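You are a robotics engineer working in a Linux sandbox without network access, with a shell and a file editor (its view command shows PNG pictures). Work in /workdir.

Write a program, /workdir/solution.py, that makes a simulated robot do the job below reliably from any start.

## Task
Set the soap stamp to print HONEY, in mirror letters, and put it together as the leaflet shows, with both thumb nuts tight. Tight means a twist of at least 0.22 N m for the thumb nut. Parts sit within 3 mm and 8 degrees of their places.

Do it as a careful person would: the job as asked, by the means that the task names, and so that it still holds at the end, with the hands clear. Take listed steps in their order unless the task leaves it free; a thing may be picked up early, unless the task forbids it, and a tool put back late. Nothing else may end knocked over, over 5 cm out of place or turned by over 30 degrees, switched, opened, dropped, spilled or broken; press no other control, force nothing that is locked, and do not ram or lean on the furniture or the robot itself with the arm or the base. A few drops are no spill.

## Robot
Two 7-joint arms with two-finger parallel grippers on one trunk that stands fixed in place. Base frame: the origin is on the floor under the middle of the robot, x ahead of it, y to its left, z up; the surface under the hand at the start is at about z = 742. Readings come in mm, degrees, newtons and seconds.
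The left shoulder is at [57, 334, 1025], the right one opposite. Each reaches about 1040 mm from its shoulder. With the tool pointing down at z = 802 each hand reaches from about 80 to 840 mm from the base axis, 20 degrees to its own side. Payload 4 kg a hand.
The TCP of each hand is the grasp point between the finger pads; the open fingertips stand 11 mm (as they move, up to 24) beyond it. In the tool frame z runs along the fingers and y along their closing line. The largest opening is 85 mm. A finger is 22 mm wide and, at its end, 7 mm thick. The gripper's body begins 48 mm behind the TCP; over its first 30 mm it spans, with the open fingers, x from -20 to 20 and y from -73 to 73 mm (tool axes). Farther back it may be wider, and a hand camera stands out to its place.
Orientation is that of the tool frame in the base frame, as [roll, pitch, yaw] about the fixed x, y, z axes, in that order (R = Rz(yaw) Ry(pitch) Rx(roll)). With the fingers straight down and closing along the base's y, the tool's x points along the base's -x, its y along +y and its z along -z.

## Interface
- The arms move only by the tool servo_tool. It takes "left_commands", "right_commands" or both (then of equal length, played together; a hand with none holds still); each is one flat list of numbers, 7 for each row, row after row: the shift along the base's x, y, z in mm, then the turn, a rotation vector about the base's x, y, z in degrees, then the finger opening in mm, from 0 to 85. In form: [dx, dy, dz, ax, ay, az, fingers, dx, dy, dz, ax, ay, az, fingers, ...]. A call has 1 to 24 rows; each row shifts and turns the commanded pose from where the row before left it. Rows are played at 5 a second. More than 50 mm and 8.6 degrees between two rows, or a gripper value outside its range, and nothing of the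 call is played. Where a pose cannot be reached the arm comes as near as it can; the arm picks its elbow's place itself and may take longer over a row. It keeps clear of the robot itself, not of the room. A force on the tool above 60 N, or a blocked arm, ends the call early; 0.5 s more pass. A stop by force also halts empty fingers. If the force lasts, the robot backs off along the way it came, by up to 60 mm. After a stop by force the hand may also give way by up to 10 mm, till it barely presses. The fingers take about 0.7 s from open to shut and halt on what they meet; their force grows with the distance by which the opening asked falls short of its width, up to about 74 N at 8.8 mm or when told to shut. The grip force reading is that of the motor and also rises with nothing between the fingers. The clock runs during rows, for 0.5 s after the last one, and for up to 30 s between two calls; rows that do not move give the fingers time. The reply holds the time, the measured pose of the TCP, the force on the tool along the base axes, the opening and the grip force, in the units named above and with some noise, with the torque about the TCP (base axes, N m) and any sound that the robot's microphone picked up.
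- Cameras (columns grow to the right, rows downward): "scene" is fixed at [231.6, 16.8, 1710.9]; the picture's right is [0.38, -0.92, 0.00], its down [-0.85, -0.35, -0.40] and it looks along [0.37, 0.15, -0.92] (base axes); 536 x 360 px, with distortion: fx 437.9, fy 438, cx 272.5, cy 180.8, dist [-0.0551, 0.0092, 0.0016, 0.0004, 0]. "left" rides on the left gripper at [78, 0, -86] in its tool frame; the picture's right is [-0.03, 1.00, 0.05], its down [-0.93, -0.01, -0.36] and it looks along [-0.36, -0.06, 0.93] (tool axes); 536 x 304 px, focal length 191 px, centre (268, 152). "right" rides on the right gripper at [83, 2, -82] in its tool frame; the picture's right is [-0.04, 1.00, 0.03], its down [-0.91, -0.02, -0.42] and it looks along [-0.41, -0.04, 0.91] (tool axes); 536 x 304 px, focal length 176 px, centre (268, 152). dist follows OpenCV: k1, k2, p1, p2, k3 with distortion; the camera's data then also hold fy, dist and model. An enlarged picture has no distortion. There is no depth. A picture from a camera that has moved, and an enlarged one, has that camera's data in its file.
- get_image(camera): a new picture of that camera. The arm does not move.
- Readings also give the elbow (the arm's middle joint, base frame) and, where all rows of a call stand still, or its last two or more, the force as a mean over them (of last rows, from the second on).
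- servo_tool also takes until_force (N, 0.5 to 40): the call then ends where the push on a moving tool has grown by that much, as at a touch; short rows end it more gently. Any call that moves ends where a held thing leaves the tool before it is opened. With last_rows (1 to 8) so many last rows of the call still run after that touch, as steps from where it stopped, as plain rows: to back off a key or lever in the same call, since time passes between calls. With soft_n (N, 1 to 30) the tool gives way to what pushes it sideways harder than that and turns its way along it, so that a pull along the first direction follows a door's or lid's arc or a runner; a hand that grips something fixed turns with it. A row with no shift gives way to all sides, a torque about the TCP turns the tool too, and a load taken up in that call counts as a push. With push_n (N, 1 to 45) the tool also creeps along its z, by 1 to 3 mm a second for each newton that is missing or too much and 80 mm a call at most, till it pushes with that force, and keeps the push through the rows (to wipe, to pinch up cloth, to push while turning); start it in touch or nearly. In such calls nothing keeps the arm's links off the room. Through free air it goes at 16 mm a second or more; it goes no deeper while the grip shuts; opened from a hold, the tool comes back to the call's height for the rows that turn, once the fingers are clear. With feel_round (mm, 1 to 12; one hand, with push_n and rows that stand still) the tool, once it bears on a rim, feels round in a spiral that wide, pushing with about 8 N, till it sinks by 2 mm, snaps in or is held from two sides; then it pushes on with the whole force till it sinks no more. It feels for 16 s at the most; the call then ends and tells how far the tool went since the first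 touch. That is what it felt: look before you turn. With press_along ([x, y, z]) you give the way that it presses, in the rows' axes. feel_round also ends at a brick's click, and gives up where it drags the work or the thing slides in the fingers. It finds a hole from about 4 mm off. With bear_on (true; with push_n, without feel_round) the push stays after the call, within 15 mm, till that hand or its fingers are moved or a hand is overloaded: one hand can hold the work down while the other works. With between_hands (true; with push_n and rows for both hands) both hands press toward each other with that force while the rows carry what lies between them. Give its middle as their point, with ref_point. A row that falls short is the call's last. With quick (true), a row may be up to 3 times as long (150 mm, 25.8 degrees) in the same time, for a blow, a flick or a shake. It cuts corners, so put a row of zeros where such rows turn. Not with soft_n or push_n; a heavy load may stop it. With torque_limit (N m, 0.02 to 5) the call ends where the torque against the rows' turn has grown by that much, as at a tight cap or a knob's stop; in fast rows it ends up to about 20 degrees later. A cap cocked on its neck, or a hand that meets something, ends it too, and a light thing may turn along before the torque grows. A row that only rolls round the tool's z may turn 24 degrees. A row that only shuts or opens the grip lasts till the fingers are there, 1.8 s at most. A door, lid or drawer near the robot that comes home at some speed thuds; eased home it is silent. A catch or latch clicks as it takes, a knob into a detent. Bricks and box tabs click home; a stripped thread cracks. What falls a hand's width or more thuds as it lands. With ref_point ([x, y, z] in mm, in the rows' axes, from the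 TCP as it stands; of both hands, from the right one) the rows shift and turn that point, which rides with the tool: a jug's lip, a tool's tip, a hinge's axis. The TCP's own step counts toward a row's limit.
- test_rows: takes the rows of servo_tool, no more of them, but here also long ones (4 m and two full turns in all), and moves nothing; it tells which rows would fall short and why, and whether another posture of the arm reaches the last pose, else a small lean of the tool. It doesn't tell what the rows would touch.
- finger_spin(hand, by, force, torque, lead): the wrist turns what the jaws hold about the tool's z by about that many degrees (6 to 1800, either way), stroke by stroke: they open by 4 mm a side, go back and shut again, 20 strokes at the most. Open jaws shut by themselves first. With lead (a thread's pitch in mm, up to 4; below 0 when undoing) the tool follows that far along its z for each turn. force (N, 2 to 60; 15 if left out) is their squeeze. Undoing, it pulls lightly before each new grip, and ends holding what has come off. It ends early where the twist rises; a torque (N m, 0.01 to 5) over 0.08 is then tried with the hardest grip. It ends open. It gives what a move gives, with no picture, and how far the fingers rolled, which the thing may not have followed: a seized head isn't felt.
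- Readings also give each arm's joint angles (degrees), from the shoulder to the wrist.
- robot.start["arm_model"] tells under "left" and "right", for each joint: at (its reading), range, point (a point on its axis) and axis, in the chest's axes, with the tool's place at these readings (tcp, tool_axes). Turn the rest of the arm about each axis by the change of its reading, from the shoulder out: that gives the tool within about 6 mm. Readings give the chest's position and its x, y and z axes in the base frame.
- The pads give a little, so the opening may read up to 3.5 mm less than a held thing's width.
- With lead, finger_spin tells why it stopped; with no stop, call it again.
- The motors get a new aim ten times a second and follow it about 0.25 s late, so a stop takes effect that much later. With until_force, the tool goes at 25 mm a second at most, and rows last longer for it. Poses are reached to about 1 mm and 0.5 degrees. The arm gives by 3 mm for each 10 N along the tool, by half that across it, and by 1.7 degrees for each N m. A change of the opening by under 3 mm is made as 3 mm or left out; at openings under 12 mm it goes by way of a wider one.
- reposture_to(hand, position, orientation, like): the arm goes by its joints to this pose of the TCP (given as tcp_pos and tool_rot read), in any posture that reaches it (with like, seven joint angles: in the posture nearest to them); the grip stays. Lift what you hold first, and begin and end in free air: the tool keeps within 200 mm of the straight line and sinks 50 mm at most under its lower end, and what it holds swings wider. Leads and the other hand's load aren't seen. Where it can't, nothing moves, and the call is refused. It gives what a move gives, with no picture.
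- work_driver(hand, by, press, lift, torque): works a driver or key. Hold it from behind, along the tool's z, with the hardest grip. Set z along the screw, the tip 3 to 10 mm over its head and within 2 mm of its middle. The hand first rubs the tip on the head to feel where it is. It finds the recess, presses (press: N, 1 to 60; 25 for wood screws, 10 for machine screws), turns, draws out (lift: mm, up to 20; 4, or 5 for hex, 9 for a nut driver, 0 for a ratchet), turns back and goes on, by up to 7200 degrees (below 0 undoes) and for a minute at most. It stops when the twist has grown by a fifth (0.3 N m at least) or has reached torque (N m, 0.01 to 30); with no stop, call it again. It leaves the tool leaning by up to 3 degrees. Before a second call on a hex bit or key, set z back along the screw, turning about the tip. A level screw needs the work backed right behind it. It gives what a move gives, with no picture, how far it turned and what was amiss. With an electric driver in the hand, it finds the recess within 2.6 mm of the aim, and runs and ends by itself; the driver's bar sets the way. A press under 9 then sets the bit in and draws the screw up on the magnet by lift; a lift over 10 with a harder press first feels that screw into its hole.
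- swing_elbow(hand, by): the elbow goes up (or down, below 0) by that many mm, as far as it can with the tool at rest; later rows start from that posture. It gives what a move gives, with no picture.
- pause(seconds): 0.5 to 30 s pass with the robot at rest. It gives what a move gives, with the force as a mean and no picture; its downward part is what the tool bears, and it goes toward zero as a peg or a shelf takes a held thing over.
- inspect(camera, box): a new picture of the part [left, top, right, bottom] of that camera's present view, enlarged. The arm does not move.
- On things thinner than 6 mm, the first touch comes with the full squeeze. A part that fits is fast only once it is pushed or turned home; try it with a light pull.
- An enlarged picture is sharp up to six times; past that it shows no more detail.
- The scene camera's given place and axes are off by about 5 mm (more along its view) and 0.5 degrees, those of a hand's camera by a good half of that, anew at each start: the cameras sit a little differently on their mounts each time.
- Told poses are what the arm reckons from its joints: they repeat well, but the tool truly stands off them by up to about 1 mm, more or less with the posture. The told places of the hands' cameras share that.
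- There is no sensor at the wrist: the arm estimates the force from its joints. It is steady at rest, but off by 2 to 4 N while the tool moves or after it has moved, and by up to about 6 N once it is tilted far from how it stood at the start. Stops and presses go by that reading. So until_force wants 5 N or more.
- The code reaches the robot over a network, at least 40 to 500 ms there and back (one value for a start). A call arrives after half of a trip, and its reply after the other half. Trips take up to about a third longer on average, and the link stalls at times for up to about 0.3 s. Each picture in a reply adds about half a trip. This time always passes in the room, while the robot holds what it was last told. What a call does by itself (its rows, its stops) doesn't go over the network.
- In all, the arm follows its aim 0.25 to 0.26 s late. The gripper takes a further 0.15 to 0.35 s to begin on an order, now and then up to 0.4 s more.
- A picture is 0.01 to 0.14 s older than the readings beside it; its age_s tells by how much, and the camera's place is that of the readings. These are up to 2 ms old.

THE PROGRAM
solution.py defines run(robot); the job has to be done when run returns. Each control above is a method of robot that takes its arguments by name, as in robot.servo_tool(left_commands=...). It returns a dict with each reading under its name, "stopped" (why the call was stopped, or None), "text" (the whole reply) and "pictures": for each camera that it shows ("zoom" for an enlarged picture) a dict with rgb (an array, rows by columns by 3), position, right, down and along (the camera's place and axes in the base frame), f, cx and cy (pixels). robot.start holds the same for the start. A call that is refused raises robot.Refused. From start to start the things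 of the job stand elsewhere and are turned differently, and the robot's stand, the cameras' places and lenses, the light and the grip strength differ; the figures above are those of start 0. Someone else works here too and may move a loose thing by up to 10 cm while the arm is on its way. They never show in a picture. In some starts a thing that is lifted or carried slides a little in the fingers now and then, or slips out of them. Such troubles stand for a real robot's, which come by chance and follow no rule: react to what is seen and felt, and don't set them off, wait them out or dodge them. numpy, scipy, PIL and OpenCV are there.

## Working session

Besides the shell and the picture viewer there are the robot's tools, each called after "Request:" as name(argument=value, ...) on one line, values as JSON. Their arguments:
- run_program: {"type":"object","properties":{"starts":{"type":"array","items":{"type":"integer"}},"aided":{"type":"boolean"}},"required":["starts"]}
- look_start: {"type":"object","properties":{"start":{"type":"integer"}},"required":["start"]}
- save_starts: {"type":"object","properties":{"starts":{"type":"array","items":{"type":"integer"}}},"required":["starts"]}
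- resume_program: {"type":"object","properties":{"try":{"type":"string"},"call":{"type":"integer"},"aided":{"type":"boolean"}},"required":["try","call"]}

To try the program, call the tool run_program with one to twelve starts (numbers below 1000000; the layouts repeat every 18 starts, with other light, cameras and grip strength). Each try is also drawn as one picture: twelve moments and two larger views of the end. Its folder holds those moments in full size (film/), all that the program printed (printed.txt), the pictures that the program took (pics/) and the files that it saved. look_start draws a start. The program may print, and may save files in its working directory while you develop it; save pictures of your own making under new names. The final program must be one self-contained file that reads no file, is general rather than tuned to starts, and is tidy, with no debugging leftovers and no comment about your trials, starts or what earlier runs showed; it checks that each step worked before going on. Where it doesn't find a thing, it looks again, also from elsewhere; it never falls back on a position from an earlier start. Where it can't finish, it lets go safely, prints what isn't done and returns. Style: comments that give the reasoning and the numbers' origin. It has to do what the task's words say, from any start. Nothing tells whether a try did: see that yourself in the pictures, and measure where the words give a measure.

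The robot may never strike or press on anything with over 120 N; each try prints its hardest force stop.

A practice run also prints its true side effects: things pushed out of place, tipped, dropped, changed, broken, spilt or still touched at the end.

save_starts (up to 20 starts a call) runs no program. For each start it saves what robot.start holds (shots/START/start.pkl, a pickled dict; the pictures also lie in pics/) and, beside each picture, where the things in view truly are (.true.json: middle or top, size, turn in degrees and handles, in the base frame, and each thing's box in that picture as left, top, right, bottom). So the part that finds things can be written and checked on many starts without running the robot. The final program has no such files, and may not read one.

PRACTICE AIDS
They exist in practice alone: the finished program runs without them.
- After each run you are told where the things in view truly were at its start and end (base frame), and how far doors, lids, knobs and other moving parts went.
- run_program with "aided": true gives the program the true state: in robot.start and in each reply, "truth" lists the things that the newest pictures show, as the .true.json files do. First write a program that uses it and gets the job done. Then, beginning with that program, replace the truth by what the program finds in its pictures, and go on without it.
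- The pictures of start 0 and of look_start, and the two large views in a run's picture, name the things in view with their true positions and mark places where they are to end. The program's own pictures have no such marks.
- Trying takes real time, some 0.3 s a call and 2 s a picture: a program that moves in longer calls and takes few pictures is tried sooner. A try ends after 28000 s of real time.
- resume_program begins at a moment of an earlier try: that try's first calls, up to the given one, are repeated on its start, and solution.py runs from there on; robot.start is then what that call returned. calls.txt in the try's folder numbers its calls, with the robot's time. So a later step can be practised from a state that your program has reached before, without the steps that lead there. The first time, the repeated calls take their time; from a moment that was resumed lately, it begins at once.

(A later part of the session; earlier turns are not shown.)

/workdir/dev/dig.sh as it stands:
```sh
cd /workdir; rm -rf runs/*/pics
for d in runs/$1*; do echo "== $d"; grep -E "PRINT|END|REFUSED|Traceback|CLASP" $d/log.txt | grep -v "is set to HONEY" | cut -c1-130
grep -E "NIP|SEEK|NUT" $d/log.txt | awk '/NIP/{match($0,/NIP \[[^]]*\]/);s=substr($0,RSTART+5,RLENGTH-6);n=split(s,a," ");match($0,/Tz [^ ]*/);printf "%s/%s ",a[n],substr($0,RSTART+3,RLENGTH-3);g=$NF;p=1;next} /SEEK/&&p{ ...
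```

Request:
run_program(starts=[66,68,69,70,71,72])

```text
start 66: the program ran to its end; ended at 1900 s after 1204 calls; force stops 0; side effects: none; picture: runs/038_start66/film.png
truly, at the start (base frame, mm): stamp base middle [669.0, 132.0, 771.0], turned -97.0 degrees; brass letter h block middle [760.0, 385.0, 747.0], turned -2.0 degrees; brass letter o block middle [740.0, 272.0, 758.0], turned 121.0 degrees; brass letter n block middle [515.0, 383.0, 750.0], turned 21.0 degrees; brass letter e block middle [684.0, 265.0, 758.0], turned -98.0 degrees; brass letter y block middle [587.0, 217.0, 751.0], turned 3.0 degrees; window clamp middle [753.0, -123.0, 764.0], turned 100.0 degrees; black spacer middle [599.0, -73.0, 754.0], turned 87.0 degrees; red bar guide middle [674.0, -72.0, 758.0], turned 178.0 degrees; black spacer middle [780.0, 23.0, 747.0], turned 112.0 degrees; red bar guide middle [610.0, -146.0, 758.0], turned -169.0 degrees; thumb nut middle [621.0, 2.0, 748.0], turned 81.0 degrees; thumb nut middle [621.0, -218.0, 756.0], turned -8.0 degrees; brass letter l block middle [590.0, 331.0, 767.0], turned 108.0 degrees; brass letter k block middle [577.0, 371.0, 767.0], turned -72.0 degrees; type board middle [628.0, 365.0, 748.0], turned -72.0 degrees
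truly, at the end (base frame, mm): stamp base middle [669.0, 127.0, 771.0], turned -95.0 degrees; brass letter h block middle [666.0, 96.0, 772.0], turned -95.0 degrees; brass letter o block middle [667.0, 111.0, 772.0], turned 84.0 degrees; brass letter n block middle [669.0, 127.0, 772.0], turned 85.0 degrees; brass letter e block middle [670.0, 143.0, 772.0], turned -95.0 degrees; brass letter y block middle [672.0, 158.0, 772.0], turned -95.0 degrees; window clamp middle [669.0, 127.0, 781.0], turned 85.0 degrees; black spacer middle [662.0, 49.0, 769.0], turned 95.0 degrees; red bar guide middle [674.0, 191.0, 792.0], turned 85.0 degrees; black spacer middle [676.0, 204.0, 769.0], turned 125.0 degrees; red bar guide middle [664.0, 62.0, 792.0], turned -95.0 degrees; thumb nut middle [662.0, 50.0, 803.0], turned 55.0 degrees; thumb nut middle [676.0, 204.0, 803.0], turned 18.0 degrees; brass letter k block middle [577.0, 371.0, 767.0], turned -72.0 degrees; brass letter l block middle [590.0, 331.0, 767.0], turned 108.0 degrees; type board middle [628.0, 365.0, 748.0], turned -72.0 degrees
Looking again: the window clamp is not where it should be.
The stamp is set to HONEY and both nuts are tight.

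start 68: the program ran to its end; ended at 1650 s after 1315 calls; force stops 0; side effects: none; picture: runs/038_start68/film.png
truly, at the start (base frame, mm): stamp base middle [602.0, 92.0, 774.0], turned 172.0 degrees; brass letter h block middle [649.0, 146.0, 752.0], turned -115.0 degrees; brass letter o block middle [721.0, 282.0, 762.0], turned 74.0 degrees; brass letter n block middle [547.0, 242.0, 770.0], turned 81.0 degrees; brass letter e block middle [710.0, 337.0, 762.0], turned -159.0 degrees; brass letter y block middle [580.0, 189.0, 762.0], turned 161.0 degrees; window clamp middle [664.0, -189.0, 772.0], turned 85.0 degrees; black spacer middle [534.0, -129.0, 760.0], turned -134.0 degrees; red bar guide middle [592.0, -133.0, 763.0], turned -125.0 degrees; black spacer middle [513.0, -236.0, 760.0], turned -139.0 degrees; red bar guide middle [568.0, -259.0, 763.0], turned -129.0 degrees; thumb nut middle [569.0, -189.0, 761.0], turned -172.0 degrees; thumb nut middle [497.0, -276.0, 761.0], turned 3.0 degrees; brass letter l block middle [553.0, 281.0, 770.0], turned 81.0 degrees; brass letter k block middle [559.0, 320.0, 770.0], turned -99.0 degrees; type board middle [600.0, 294.0, 753.0], turned -99.0 degrees
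truly, at the end (base frame, mm): stamp base middle [602.0, 92.0, 774.0], turned 172.0 degrees; brass letter h block middle [631.0, 88.0, 775.0], turned -8.0 degrees; brass letter o block middle [617.0, 90.0, 775.0], turned -8.0 degrees; brass letter n block middle [602.0, 92.0, 775.0], turned 172.0 degrees; brass letter e block middle [587.0, 94.0, 775.0], turned -8.0 degrees; brass letter y block middle [573.0, 96.0, 775.0], turned -8.0 degrees; window clamp middle [602.0, 92.0, 784.0], turned -8.0 degrees; black spacer middle [675.0, 83.0, 772.0], turned -113.0 degrees; red bar guide middle [542.0, 100.0, 794.0], turned 172.0 degrees; black spacer middle [530.0, 102.0, 772.0], turned -114.0 degrees; red bar guide middle [663.0, 84.0, 794.0], turned -7.0 degrees; thumb nut middle [675.0, 83.0, 804.0], turned -16.0 degrees; thumb nut middle [530.0, 102.0, 804.0], turned 70.0 degrees; brass letter k block middle [559.0, 320.0, 770.0], turned -99.0 degrees; brass letter l block middle [553.0, 281.0, 770.0], turned 81.0 degrees; type board middle [600.0, 294.0, 753.0], turned -99.0 degrees
Looking again: the window clamp has slipped out of the fingers.
Looking again: the bar guide has slipped out of the fingers.
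The stamp is set to HONEY and both nuts are tight.

start 69: the program ran to its end; ended at 1972 s after 1808 calls; force stops 0; side effects: none; picture: runs/038_start69/film.png
truly, at the start (base frame, mm): stamp base middle [541.0, 79.0, 777.0], turned 149.0 degrees; brass letter h block middle [712.0, 317.0, 764.0], turned 148.0 degrees; brass letter o block middle [730.0, 357.0, 754.0], turned -17.0 degrees; brass letter n block middle [567.0, 233.0, 764.0], turned 38.0 degrees; brass letter e block middle [675.0, 217.0, 764.0], turned 104.0 degrees; brass letter y block middle [637.0, 349.0, 772.0], turned 79.0 degrees; window clamp middle [658.0, -112.0, 773.0], turned -78.0 degrees; black spacer middle [713.0, -56.0, 754.0], turned 131.0 degrees; red bar guide middle [561.0, -90.0, 765.0], turned -115.0 degrees; black spacer middle [714.0, -132.0, 754.0], turned -8.0 degrees; red bar guide middle [580.0, -157.0, 765.0], turned -44.0 degrees; thumb nut middle [506.0, -83.0, 763.0], turned -118.0 degrees; thumb nut middle [495.0, -204.0, 763.0], turned -23.0 degrees; brass letter l block middle [552.0, 345.0, 772.0], turned 79.0 degrees; brass letter k block middle [559.0, 383.0, 772.0], turned -101.0 degrees; type board middle [599.0, 356.0, 755.0], turned -101.0 degrees
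truly, at the end (base frame, mm): stamp base middle [541.0, 80.0, 777.0], turned 149.0 degrees; brass letter h block middle [566.0, 65.0, 777.0], turned 149.0 degrees; brass letter o block middle [554.0, 72.0, 777.0], turned 149.0 degrees; brass letter n block middle [541.0, 79.0, 777.0], turned -31.0 degrees; brass letter e block middle [528.0, 87.0, 777.0], turned -31.0 degrees; brass letter y block middle [516.0, 94.0, 777.0], turned -31.0 degrees; window clamp middle [542.0, 79.0, 786.0], turned 149.0 degrees; black spacer middle [480.0, 117.0, 774.0], turned 172.0 degrees; red bar guide middle [490.0, 111.0, 796.0], turned 149.0 degrees; black spacer middle [603.0, 43.0, 774.0], turned 29.0 degrees; red bar guide middle [593.0, 48.0, 796.0], turned -31.0 degrees; thumb nut middle [603.0, 43.0, 806.0], turned 35.0 degrees; thumb nut middle [479.0, 117.0, 806.0], turned 151.0 degrees; brass letter k block middle [559.0, 383.0, 772.0], turned -101.0 degrees; brass letter l block middle [552.0, 345.0, 772.0], turned 79.0 degrees; type board middle [599.0, 356.0, 755.0], turned -101.0 degrees
Looking again: the letter block E has slipped out of the fingers.
Looking again: the fingers did not close squarely on the letter block E.
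Looking again: the letter block N has slipped out of the fingers.
Looking again: the letter block H has slipped out of the fingers.
The stamp is set to HONEY and both nuts are tight.

start 70: the program ran to its end; ended at 1620 s after 1114 calls; force stops 0; side effects: none; picture: runs/038_start70/film.png
truly, at the start (base frame, mm): stamp base middle [585.0, 59.0, 771.0], turned -157.0 degrees; brass letter h block middle [723.0, 330.0, 759.0], turned -175.0 degrees; brass letter o block middle [600.0, 161.0, 759.0], turned -160.0 degrees; brass letter n block middle [539.0, 185.0, 759.0], turned -129.0 degrees; brass letter e block middle [705.0, 274.0, 759.0], turned 27.0 degrees; brass letter y block middle [729.0, 206.0, 759.0], turned 20.0 degrees; window clamp middle [713.0, -178.0, 768.0], turned -106.0 degrees; black spacer middle [564.0, -120.0, 756.0], turned 5.0 degrees; red bar guide middle [655.0, -124.0, 760.0], turned 93.0 degrees; black spacer middle [537.0, -180.0, 756.0], turned 36.0 degrees; red bar guide middle [627.0, -237.0, 760.0], turned -85.0 degrees; thumb nut middle [643.0, -68.0, 758.0], turned -65.0 degrees; thumb nut middle [750.0, -191.0, 758.0], turned 20.0 degrees; brass letter l block middle [551.0, 260.0, 766.0], turned 86.0 degrees; brass letter k block middle [553.0, 298.0, 766.0], turned -94.0 degrees; fittings board middle [649.0, -178.0, 752.0], turned -105.0 degrees
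truly, at the end (base frame, mm): stamp base middle [585.0, 59.0, 771.0], turned -158.0 degrees; brass letter h block middle [559.0, 48.0, 771.0], turned 22.0 degrees; brass letter o block middle [572.0, 54.0, 771.0], turned -158.0 degrees; brass letter n block middle [586.0, 59.0, 771.0], turned -158.0 degrees; brass letter e block middle [599.0, 65.0, 771.0], turned -157.0 degrees; brass letter y block middle [612.0, 70.0, 771.0], turned -157.0 degrees; window clamp middle [586.0, 59.0, 779.0], turned -158.0 degrees; black spacer middle [651.0, 87.0, 768.0], turned 12.0 degrees; red bar guide middle [640.0, 82.0, 789.0], turned 22.0 degrees; black spacer middle [520.0, 33.0, 768.0], turned 60.0 degrees; red bar guide middle [531.0, 37.0, 789.0], turned -158.0 degrees; thumb nut middle [650.0, 86.0, 799.0], turned 39.0 degrees; thumb nut middle [520.0, 33.0, 799.0], turned 122.0 degrees; brass letter k block middle [553.0, 298.0, 766.0], turned -94.0 degrees; brass letter l block middle [551.0, 260.0, 766.0], turned 86.0 degrees; type board middle [595.0, 277.0, 750.0], turned -94.0 degrees
Looking again: the right hand did not get to where it was sent.
The stamp is set to HONEY and both nuts are tight.

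start 71: the program ran to its end; ended at 1958 s after 1348 calls; force stops 0; side effects: none; picture: runs/038_start71/film.png
truly, at the start (base frame, mm): stamp base middle [719.0, 187.0, 763.0], turned -41.0 degrees; brass letter h block middle [514.0, 365.0, 743.0], turned 112.0 degrees; brass letter o block middle [714.0, 324.0, 750.0], turned -65.0 degrees; brass letter n block middle [646.0, 309.0, 750.0], turned 25.0 degrees; brass letter e block middle [580.0, 481.0, 758.0], turned 97.0 degrees; brass letter y block middle [758.0, 438.0, 750.0], turned -45.0 degrees; window clamp middle [714.0, -19.0, 756.0], turned 92.0 degrees; black spacer middle [788.0, 4.0, 738.0], turned -158.0 degrees; red bar guide middle [642.0, 32.0, 750.0], turned 176.0 degrees; black spacer middle [625.0, -35.0, 746.0], turned -169.0 degrees; red bar guide middle [626.0, -85.0, 750.0], turned 151.0 degrees; thumb nut middle [597.0, 44.0, 748.0], turned 102.0 degrees; thumb nut middle [577.0, -14.0, 748.0], turned 6.0 degrees; fittings board middle [660.0, -41.0, 741.0], turned -86.0 degrees; brass letter l block middle [591.0, 398.0, 758.0], turned 97.0 degrees; brass letter k block middle [586.0, 439.0, 758.0], turned -83.0 degrees
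truly, at the end (base frame, mm): stamp base middle [685.0, 214.0, 763.0], turned -41.0 degrees; brass letter h block middle [709.0, 193.0, 763.0], turned 139.0 degrees; brass letter o block middle [698.0, 204.0, 763.0], turned -41.0 degrees; brass letter n block middle [686.0, 214.0, 763.0], turned -41.0 degrees; brass letter e block middle [673.0, 224.0, 763.0], turned -41.0 degrees; brass letter y block middle [662.0, 234.0, 763.0], turned -41.0 degrees; window clamp middle [686.0, 213.0, 773.0], turned 139.0 degrees; red bar guide middle [636.0, 257.0, 784.0], turned 139.0 degrees; black spacer middle [744.0, 163.0, 760.0], turned -126.0 degrees; red bar guide middle [735.0, 171.0, 784.0], turned -41.0 degrees; thumb nut middle [627.0, 265.0, 794.0], turned 12.0 degrees; thumb nut middle [744.0, 163.0, 794.0], turned -73.0 degrees; brass letter k block middle [586.0, 439.0, 758.0], turned -83.0 degrees; brass letter l block middle [591.0, 398.0, 758.0], turned 97.0 degrees; type board middle [636.0, 425.0, 740.0], turned -82.0 degrees
Looking again: the letter block H has slipped out of the fingers.
Looking again: the thumb nut is not where it should be.
The stamp is set to HONEY and both nuts are tight.

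start 72: the program ran to its end; ended at 1269 s after 863 calls; force stops 0; side effects: none; picture: runs/038_start72/film.png
truly, at the start (base frame, mm): stamp base middle [576.0, 135.0, 772.0], turned -91.0 degrees; brass letter h block middle [680.0, 387.0, 768.0], turned 153.0 degrees; brass letter o block middle [626.0, 330.0, 768.0], turned 80.0 degrees; brass letter n block middle [538.0, 326.0, 768.0], turned 80.0 degrees; brass letter e block middle [508.0, 254.0, 759.0], turned 68.0 degrees; brass letter y block middle [553.0, 254.0, 759.0], turned 101.0 degrees; window clamp middle [643.0, -143.0, 767.0], turned 70.0 degrees; black spacer middle [528.0, -71.0, 756.0], turned 174.0 degrees; red bar guide middle [584.0, -65.0, 760.0], turned -80.0 degrees; black spacer middle [635.0, 11.0, 748.0], turned -17.0 degrees; red bar guide middle [556.0, -158.0, 760.0], turned -14.0 degrees; thumb nut middle [572.0, 0.0, 750.0], turned 124.0 degrees; thumb nut middle [455.0, -153.0, 753.0], turned 87.0 degrees; fittings board middle [578.0, -130.0, 752.0], turned -107.0 degrees; brass letter l block middle [545.0, 366.0, 768.0], turned 80.0 degrees; brass letter k block middle [552.0, 406.0, 768.0], turned -100.0 degrees
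truly, at the end (base frame, mm): stamp base middle [576.0, 135.0, 772.0], turned -91.0 degrees; brass letter o block middle [576.0, 120.0, 773.0], turned 89.0 degrees; brass letter n block middle [576.0, 135.0, 773.0], turned 89.0 degrees; brass letter e block middle [576.0, 150.0, 773.0], turned -91.0 degrees; brass letter y block middle [576.0, 165.0, 773.0], turned -91.0 degrees; window clamp middle [576.0, 135.0, 782.0], turned 89.0 degrees; black spacer middle [575.0, 60.0, 770.0], turned 174.0 degrees; red bar guide middle [575.0, 72.0, 792.0], turned -91.0 degrees; black spacer middle [577.0, 210.0, 770.0], turned -16.0 degrees; red bar guide middle [577.0, 197.0, 792.0], turned 89.0 degrees; thumb nut middle [577.0, 210.0, 802.0], turned -22.0 degrees; thumb nut middle [575.0, 60.0, 802.0], turned 166.0 degrees; brass letter k block middle [552.0, 406.0, 768.0], turned -100.0 degrees; brass letter l block middle [545.0, 366.0, 768.0], turned 80.0 degrees; type board middle [593.0, 378.0, 750.0], turned -100.0 degrees
The stamp is set to HONEY and both nuts are tight.
```

```bash
cd /workdir && bash dev/dig.sh 038; cat dev/g6.py
```

```text
== runs/038_start66
[225 187 v24] REFUSED reposture_to {'hand': 'left', 'position': [465.89337110707214, 9.157060554332869, 862.9095701868946], 'orien
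[629 765 v93] PRINT Looking again: the window clamp is not where it should be.
[1159 1790 v152]   CLASP left 52.4/52.2 F 93.8 tilt 0 [674.3 124.  793.2]
[1173 1812 v153]   CLASP left 30.4/30.3 F 20.8 tilt 40 [679.7 211.1 823.3]
[1203 1900 v154] END real 2392 cpu 129 mem 483
-26.8/0.61 -0.2/0.56 turn 1.2; wound 2574.0 grip 96.9
-26.2/0.03 -5.1/0.97 -0.8/-0.31 turn -5.; 79.6/-0.03 -0./-0.01 -26.6/-0.22 -5.2/-0.08 -3.9/0.33 -0./-0.49 turn 0.; wound 2604.0 grip 97.3
== runs/038_start68
[605 657 v87] PRINT Looking again: the window clamp has slipped out of the fingers.
[865 853 v113] PRINT Looking again: the bar guide has slipped out of the fingers.
[1315 1650 v165] END real 1888 cpu 157 mem 448
-26./0.76 -0.7/0.34 turn 0.4; wound 2061.0 grip 76.0
-26.2/0.44 -0.7/0.51 turn 0.; wound 2061.0 grip 75.1
== runs/038_start69
[269 212 v31] PRINT Looking again: the letter block E has slipped out of the fingers.
[471 348 v51] PRINT Looking again: the fingers did not close squarely on the letter block E.
[755 606 v85] PRINT Looking again: the letter block N has slipped out of the fingers.
[1183 1051 v146] PRINT Looking again: the letter block H has slipped out of the fingers.
[1808 1972 v220] END real 2290 cpu 223 mem 596
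-26./0.43 -0.8/-0.18 turn 0.1; wound 1942.0 grip 42.9
-26./0.45 -0.7/-0.06 turn 0.; wound 1942.0 grip 42.9
== runs/038_start70
[637 725 v84] PRINT Looking again: the right hand did not get to where it was sent.
[1114 1620 v139] END real 1913 cpu 135 mem 569
-25.7/0.75 -0.9/0.21 turn -0.1; wound 2045.0 grip 75.4
-25.8/0.82 -1.1/0.23 turn 0.; wound 2057.0 grip 75.8
== runs/038_start71
[439 554 v60] PRINT Looking again: the letter block H has slipped out of the fingers.
[744 904 v97]   CLASP left 8.0/7.8 F 61.7 tilt 0 [660.9 237.3 796.1]
[1092 1523 v143] PRINT Looking again: the thumb nut is not where it should be.
[1348 1958 v167] END real 2154 cpu 173 mem 659
-25.6/0.48 -1.1/0.42 turn 0.; wound 1854.0 grip 61.7
-25.7/0.47 -0.8/0.49 turn 0.; wound 1860.0 grip 62.4
== runs/038_start72
[863 1269 v113] END real 1462 cpu 91 mem 544
-26./0.61 -1./0.32 turn 0.1; wound 2351.0 grip 48.1
-26.4/0.35 -0.5/0.29 turn 0.; wound 2343.0 grip 47.8
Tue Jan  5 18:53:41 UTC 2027
import re,glob,numpy as np,collections
np.set_printoptions(precision=2,suppress=True,linewidth=170)
H={'nut':8,'spacer':6.5,'guide':10,'clamp':5.5};rows=collections.defaultdict(list)
for d in sorted(glob.glob('/workdir/runs/02[5-9]*')+glob.glob('/workdir/runs/03[045]*')):
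    try: L=open(d+'/log.txt').read().split('\n')
    except Exception: continue
    for i,l in enumerate(L):
        m=re.search(r'STOCK table (\S+) size (\S+)',l)
        if m: table,s=map(float,m.groups())
        m=re.search(r'PLAN (\w+) (\w+) \[(.*?)\] y\S+ t0.0 s\S+ -> .*tilt (\d+)/.*final',l)
        if m:
            k=m[2] if m[2] in H else 'block';z=float(m[3].split()[2])-H.get(k,17.5)*s-table;sh=None;si=None
            for l2 in L[i+1:]:
                if 'PLAN' in l2 or 'STOCK' in l2: break
                q=re.search(r'LOWER 12 short (\S+)',l2)
                if q: sh=float(q[1])
                q=re.search(r'SEEN .* d \[(.*?)\]',l2)
                if q and sh is not None: si=np.hypot(*map(float,q[1].split()[:2]))
            if sh is not None:
                lv=min((0,8,20),key=lambda v:abs(z-v*s));rows[k,lv].append((z-lv*s,sh,si if si is not None else np.nan,int(d.split('start')[1])))
for k,r in sorted(rows.items()):
    r=np.array(r)
    if len(r)>4: print(k,len(r),'dz mean %.2f sd %.2f'%(r[:,0].mean(),r[:,0].std()),np.percentile(r[:,0],[0,100]),'short %.2f sd %.2f'%(r[:,1].mean(),r[:,1].std()),'slope %.2f r %.2f'%(np.polyfit(r[:,0],r[:,1],1)[0],np.corrcoef(r[:,0],r[:,1])[0,1]),'sd after %.2f'%(r[:,1]-r[:,0]).std(),'seen d',np.nanpercentile(r[:,2],[50,90,100]))
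```

View /workdir/runs/038_start72/film.png

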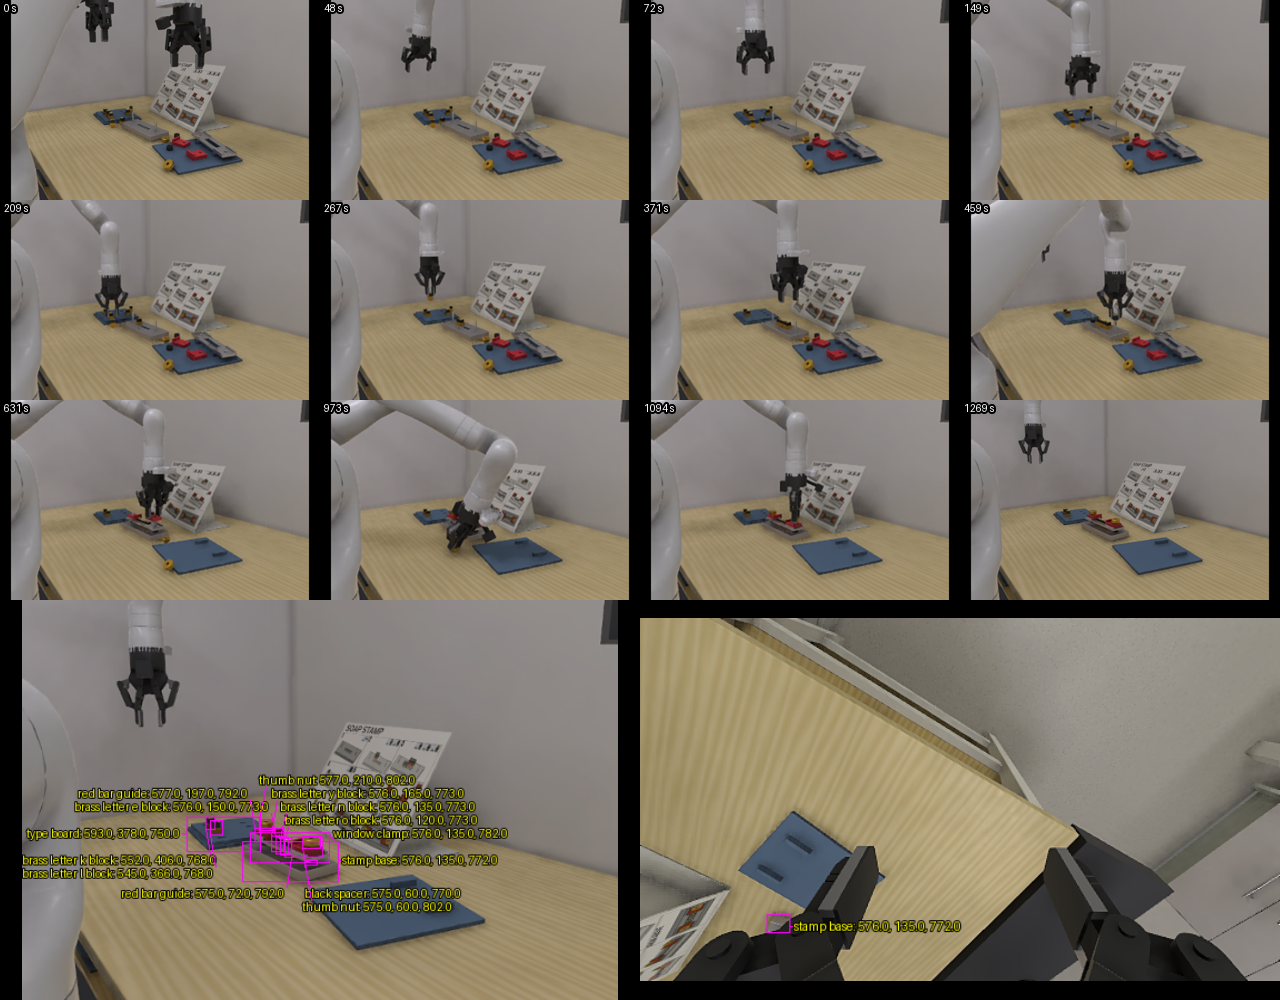

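```bash
cd /workdir && sed -i "s#glob.glob('/workdir/runs/02\[5-9\]\*')+glob.glob('/workdir/runs/03\[045\]\*')#glob.glob('/workdir/runs/03[89]*')+glob.glob('/workdir/runs/04*')#" dev/g6.py && python dev/g6.py; grep -h "LOWER 12" runs/038*/log.txt | awk '{for(i=1;i<=NF;i++) if($i=="short") print $(i+1)}' | sort -n | tr '\n' ' '; cat dev/g4.py; cat dev/hooks.py; grep -B12 -A3 "did not get to where" runs/038_start70/log.txt | cut -c1-220
```

```text
('block', 0) 21 dz mean 0.02 sd 0.03 [-0.03  0.06] short 0.85 sd 0.21 slope -0.24 r -0.03 sd after 0.21 seen d [0.36 0.6  0.72]
('block', 8) 6 dz mean 0.01 sd 0.02 [-0.02  0.03] short 0.97 sd 0.29 slope -8.12 r -0.53 sd after 0.30 seen d [0.76 1.3  1.6 ]
('clamp', 20) 6 dz mean -1.03 sd 1.69 [-3.72  0.99] short 0.18 sd 0.70 slope 0.21 r 0.51 sd after 1.47 seen d [0.46 0.68 0.82]
('guide', 8) 10 dz mean -0.07 sd 0.24 [-0.39  0.21] short 1.14 sd 0.48 slope -1.52 r -0.77 sd after 0.68 seen d [0.48 0.85 1.2 ]
('nut', 0) 5 dz mean 0.02 sd 0.06 [-0.05  0.08] short 1.62 sd 0.80 slope -1.88 r -0.14 sd after 0.81 seen d [1.02 1.31 1.36]
('nut', 8) 7 dz mean 0.09 sd 0.27 [-0.3   0.38] short -0.23 sd 0.23 slope -0.30 r -0.35 sd after 0.41 seen d [0.54 0.64 0.72]
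-0.6 -0.4 -0.4 -0.3 -0.3 -0.3 -0.2 -0.2 -0.1 -0.1 -0.1 -0.0 -0.0 -0.0 0.1 0.2 0.2 0.2 0.2 0.2 0.2 0.4 0.5 0.5 0.5 0.5 0.6 0.6 0.6 0.6 0.6 0.6 0.7 0.7 0.7 0.8 0.8 0.8 0.8 0.9 0.9 0.9 0.9 0.9 0.9 0.9 0.9 0.9 1.0 1.0 1.0 1.0 1.1 1.1 1.1 1.1 1.1 1.2 1.3 1.3 1.4 1.4 1.5 1.5 1.6 1.6 1.7 1.7 1.8 1.8 2.1 2.7 6.5 34.1 35.4 35.8 35.8 35.9 37.1 37.1 37.6 exec(open('/workdir/dev/off.py').read())
R=rawviews(sys.argv[1]);ims=[]
for i in map(int,sys.argv[2:]):
    v=mkview(R[i]);N=(v.load or [])+sorted([t for t in v.things if t.shape is NUT],key=lambda t:norm(t.middle()-v.tool[:3,3]))
    ims.append(label(crop(v,N[:1]+[v.things[0]],px=380,margin=2.2),'%d %s'%(i,v.where[-1])))
while len(ims)%4: ims.append(0*ims[0])
cv2.imwrite('/tmp/a.png',np.vstack([np.hstack(ims[i:i+4]) for i in range(0,len(ims),4)]))


# ---- development hooks (never in the final program)
import pickle as _pk, time as _tm, traceback as _tb, sys as _sys
np.set_printoptions(precision=2,suppress=True,linewidth=200)
class _Rec:
    def __init__(s,robot):
        s.r=robot;s.start=robot.start;s.Refused=robot.Refused;s.log=[];s.t=0;s.n=0;s.truth=robot.start.get('truth')
    def __getattr__(s,name):
        def f(**k):
            try: r=getattr(s.r,name)(**k)
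            except s.Refused as e: _say('REFUSED',name,k,e);raise
            s.n+=1;s.t=r.get('t',s.t);s.last=r
            if name!='inspect': s.log.append((s.n,name,k,dict(r,pictures=None)))
            extra=' | '.join(l for l in r['text'].split('\n') if l and not l.startswith(('t:','head','left_','right_','chest','stopped','left joints allow','right joints allow')))
            if name not in('inspect','get_image') and (r.get('stopped') or extra): _say('  reply',name,{a:b for a,b in k.items() if 'commands' not in a and a not in('position','orientation','like')},(r.get('stopped') or '').replace('the force on the tool changed by as much as was asked','force').split('; the commanded')[0],'|',extra[:300])
            return r
        return f
_LOGF=open('log.txt','w');_VF=open('views.pkl','wb');_B=[];_NV=[0]
def _say(*a): print('[%d %.0f v%d]'%(_R.n,_R.t,_NV[0]-1),*a,file=_LOGF,flush=True)
_SN={v:k for k,v in list(globals().items()) if isinstance(v,Shape)}
def _nm(t): return t.letter or _SN[t.shape].lower()
def _ds(t): return '%s %s y%.1f t%.1f s%.2f'%(_nm(t),t.middle().round(1),heading(t.T[:,0]),angle(t.T[:3,2],Z),t.score)
def _pt(t): return t and (_SN[t.shape],t.T,t.size,t.letter,t.score)
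def _wrap(owner,name,after=None,before=None):
    g=globals();f=g[name] if owner is None else getattr(owner,name)
    def w(*a,**k):
        b=before(*a,**k) if before else None
        r=f(*a,**k)
        if after: after(b if before else r,*a,**k)
        return r
    if owner is None: g[name]=w
    else: setattr(owner,name,w)
def _view(r,v,arm,rgb,focal,centre):
    b=_B[0];_NV[0]+=1
    _pk.dump(dict(n=_R.n,arm=arm.name,T=arm.T,width=arm.width,mount=arm.mount,palette=arm.palette,held=_pt(arm.held),things=[_pt(t) for t in b.things()],mounted=len(b.mounted),table=b.table,
      rgb=cv2.imencode('.jpg',np.clip(rgb[...,::-1],0,255).astype(np.uint8),[cv2.IMWRITE_JPEG_QUALITY,98,cv2.IMWRITE_JPEG_SAMPLING_FACTOR,cv2.IMWRITE_JPEG_SAMPLING_FACTOR_444])[1],focal=focal,centre=centre,
      where=[f.name for f in _tb.extract_stack() if f.name not in('w','_view','picture','look','run','<module>')][-3:]),_VF);_VF.flush()
_wrap(View,'__init__',_view)
_wrap(Bench,'__init__',lambda r,b,*a:_B.append(b))
_wrap(Bench,'take_stock',lambda r,b,*a:_say('STOCK table %.1f size %.3f wall %.0f\n   '%(b.table,b.base.size,b.arms[0].wall),'\n    '.join(_ds(t) for t in [b.base]+b.fixtures+b.loose)))
_wrap(None,'plan_transfer',lambda r,*a,**k:_say('NOPLAN',_ds(a[1])) if not r else _say('PLAN',r.arm.name,_ds(r.part),'->',_ds(r.target),'w%.1f'%r.grasp.width,'tilt %.0f/%.0f'%tuple(angle((t.T@r.grasp.T)[:3,2],-Z) for t in (r.part,r.target)),'tip',carry(r.grasp.T,Z*fingertip(r.grasp.width)).round(1),'final' if r.final else ''))
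_wrap(Arm,'hold',lambda r,a,p,g,*_:_say('  HOLD w%.1f/%.1f'%(a.width,g.width),'off',(a.held.middle()-p.moved(inv(g.T)).middle()).round(1),'r%.1f'%step_between(inv(g.T),a.held.T)[4]))
_wrap(None,'follow_slide',lambda r,p,*a:(norm(step_between(p.T,r.T))>.01) and _say('  SLIDE',(r.middle()-p.middle())[[0,2]].round(1),'r%.1f'%step_between(p.T,r.T)[4]))
_wrap(Bench,'refit',lambda r,j,b,*a:_sys._getframe(2).f_code.co_name!='seek_base' and _say('  BASE d',step_between(b.T,r.T)[[0,1,5]].round(1)))
_wrap(Job,'examine',lambda T,j,a,p,*_:_say('  SEEN',_ds(p),'d',step_between(T,p.T)[[0,1,5]].round(1)),lambda j,a,p,*_:p.T)
_wrap(Job,'sits',lambda r,j,p,s:norm(p.middle()-j.seated(s).middle())<12 and _say('  SITS',r,(p.middle()-j.seated(s).middle()).round(1)))
_wrap(Arm,'lower',lambda r,a,T,f:(f!=8 or r>1) and _say('  LOWER %d short %.1f'%(f,r-{12:4,6:3}.get(f,0)),step_between(T,a.T)[:2].round(1),'F',_R.last[a.name+'_wrist_force']))
def _lk(r,t,*a):
    w=_sys._getframe(2).f_code.co_name
    if (w=='examine' and r[0]<.36) or (w=='sight_base' and r[0]<.25) or w=='take_stock': _say('  LOW',w,_nm(t),r)
_wrap(None,'likeness',_lk)
_wrap(Bench,'seek_base',lambda r,j,*a:_say('  SEEK d',step_between(j.base.T,r.T)[[0,1,5]].round(1),'%.2f max %.1f'%(r.score,norm(r.corners()-j.base.corners(),axis=1).max())))
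_wrap(None,'match_leaning',lambda r,s,z,p,*a:_say('  LEANING',p,_ds(r)))
_wrap(Bench,'room_on_way',lambda r,b,a,w:(r<8 or len(w)>1) and _say('  WAY',len(w),'%.1f'%r))
_wrap(Job,'tighten',lambda r,j,n,s:_say('NUT',j.wound))
_wrap(Arm,'play',lambda b,a,s,**k:'push_n' in k and _say('  NIP',step_between(b[0],a.T).round(1),'w',b[1],a.width,'F',_R.last[a.name+'_wrist_force'],'Tz',_R.last[a.name+'_torque'][2],'grip',_R.last[a.name+'_grasp_force']),lambda a,*_,**k:(a.T,a.width))
_wrap(None,'second_opinion',lambda r,p,*a:r is not p and _say('  RIVAL',_ds(p),'->',_ds(r)))
_wrap(Arm,'clasp',lambda r,a,n,w,*_:n=='stamp' and _say('  CLASP',a.name,'%.1f/%.1f'%(a.width,w),'F',a.squeeze,'tilt %.0f'%angle(a.T[:3,2],-Z),a.T[:3,3]))
import resource as _rs
_print=print
def print(*a,**k):
    _print(*a,**k)
    if 'file' not in k: _say('PRINT',*a)
_run=run
def run(robot):
    global _R
    _R=_Rec(robot);t0=_tm.time()
    try: _run(_R)
    except BaseException: _say(_tb.format_exc());raise
    finally:
        _say('END real %.0f cpu %.0f mem %.0f'%(_tm.time()-t0,_tm.process_time(),_rs.getrusage(0).ru_maxrss/1024))
        _pk.dump((dict(robot.start,pictures={c:dict(p,rgb=None) for c,p in robot.start['pictures'].items()}),_R.log),open('rec.pkl','wb'))
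[592 663 v78]   SLIDE [ 0.  -0.2] r0.0
[592 663 v78]   BASE d [-0.6 -0.4 -0.3]
[599 675 v78]   LOWER 12 short -0.3 [-0.1 -0.1] F [0.8, -2.4, 4.3]
[612 686 v80]   SEEN clamp [585.5  57.9 778.7] y22.5 t0.0 s0.61 d [0.8 0.2 0.2]
[612 686 v80]   SITS True [ 0.7 -0.   0. ]
[612 686 v80]   SITS True [ 0.7 -0.   0. ]
[612 686 v80] PLAN right guide [ 654.6 -124.7  759.6] y93.0 t0.0 s0.68 -> guide [639.4  80.4 788.7] y22.4 t0.0 s0.00 w34.3 tilt 0/0 tip [-12.4   0.    7.1] final
[619 698 v82]   SEEN guide [ 654.5 -124.7  759.6] y92.8 t0.0 s0.82 d [-0.1  0.  -0.2]
[627 710 v83]   HOLD w34.3/34.3 off [-0.6 -0.1  0.9] r3.1
[635 720 v84]   SEEK d [ 0.5  0.1 -0. ] 1.56 max 0.6
[636 724 v84]   reply servo_tool {}  | right hand out of reach, approached as far as the arm can: row 5 (row 5: joint 4 at its end (1 is at the shoulder); short by 11.0 mm and 0.0 degrees)
[637 725 v84]   reply servo_tool {}  | right hand out of reach, approached as far as the arm can: row 2 (row 2: joint 4 at its end (1 is at the shoulder); short by 11.0 mm and 1.0 degrees)
[637 725 v84] PRINT Looking again: the right hand did not get to where it was sent.
[646 742 v85]   reply servo_tool {'until_force': 6} stopped in row 5 (right hand): force | 
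[646 742 v85]   LOWER 6 short 0.8 [0.2 0.7] F [0.3, -1.4, 0.4]
[655 752 v87]   SEEN guide [424.4 -13.3 751.9] y22.0 t0.0 s0.71 d [ 0.3 -0.  -0.3]
```

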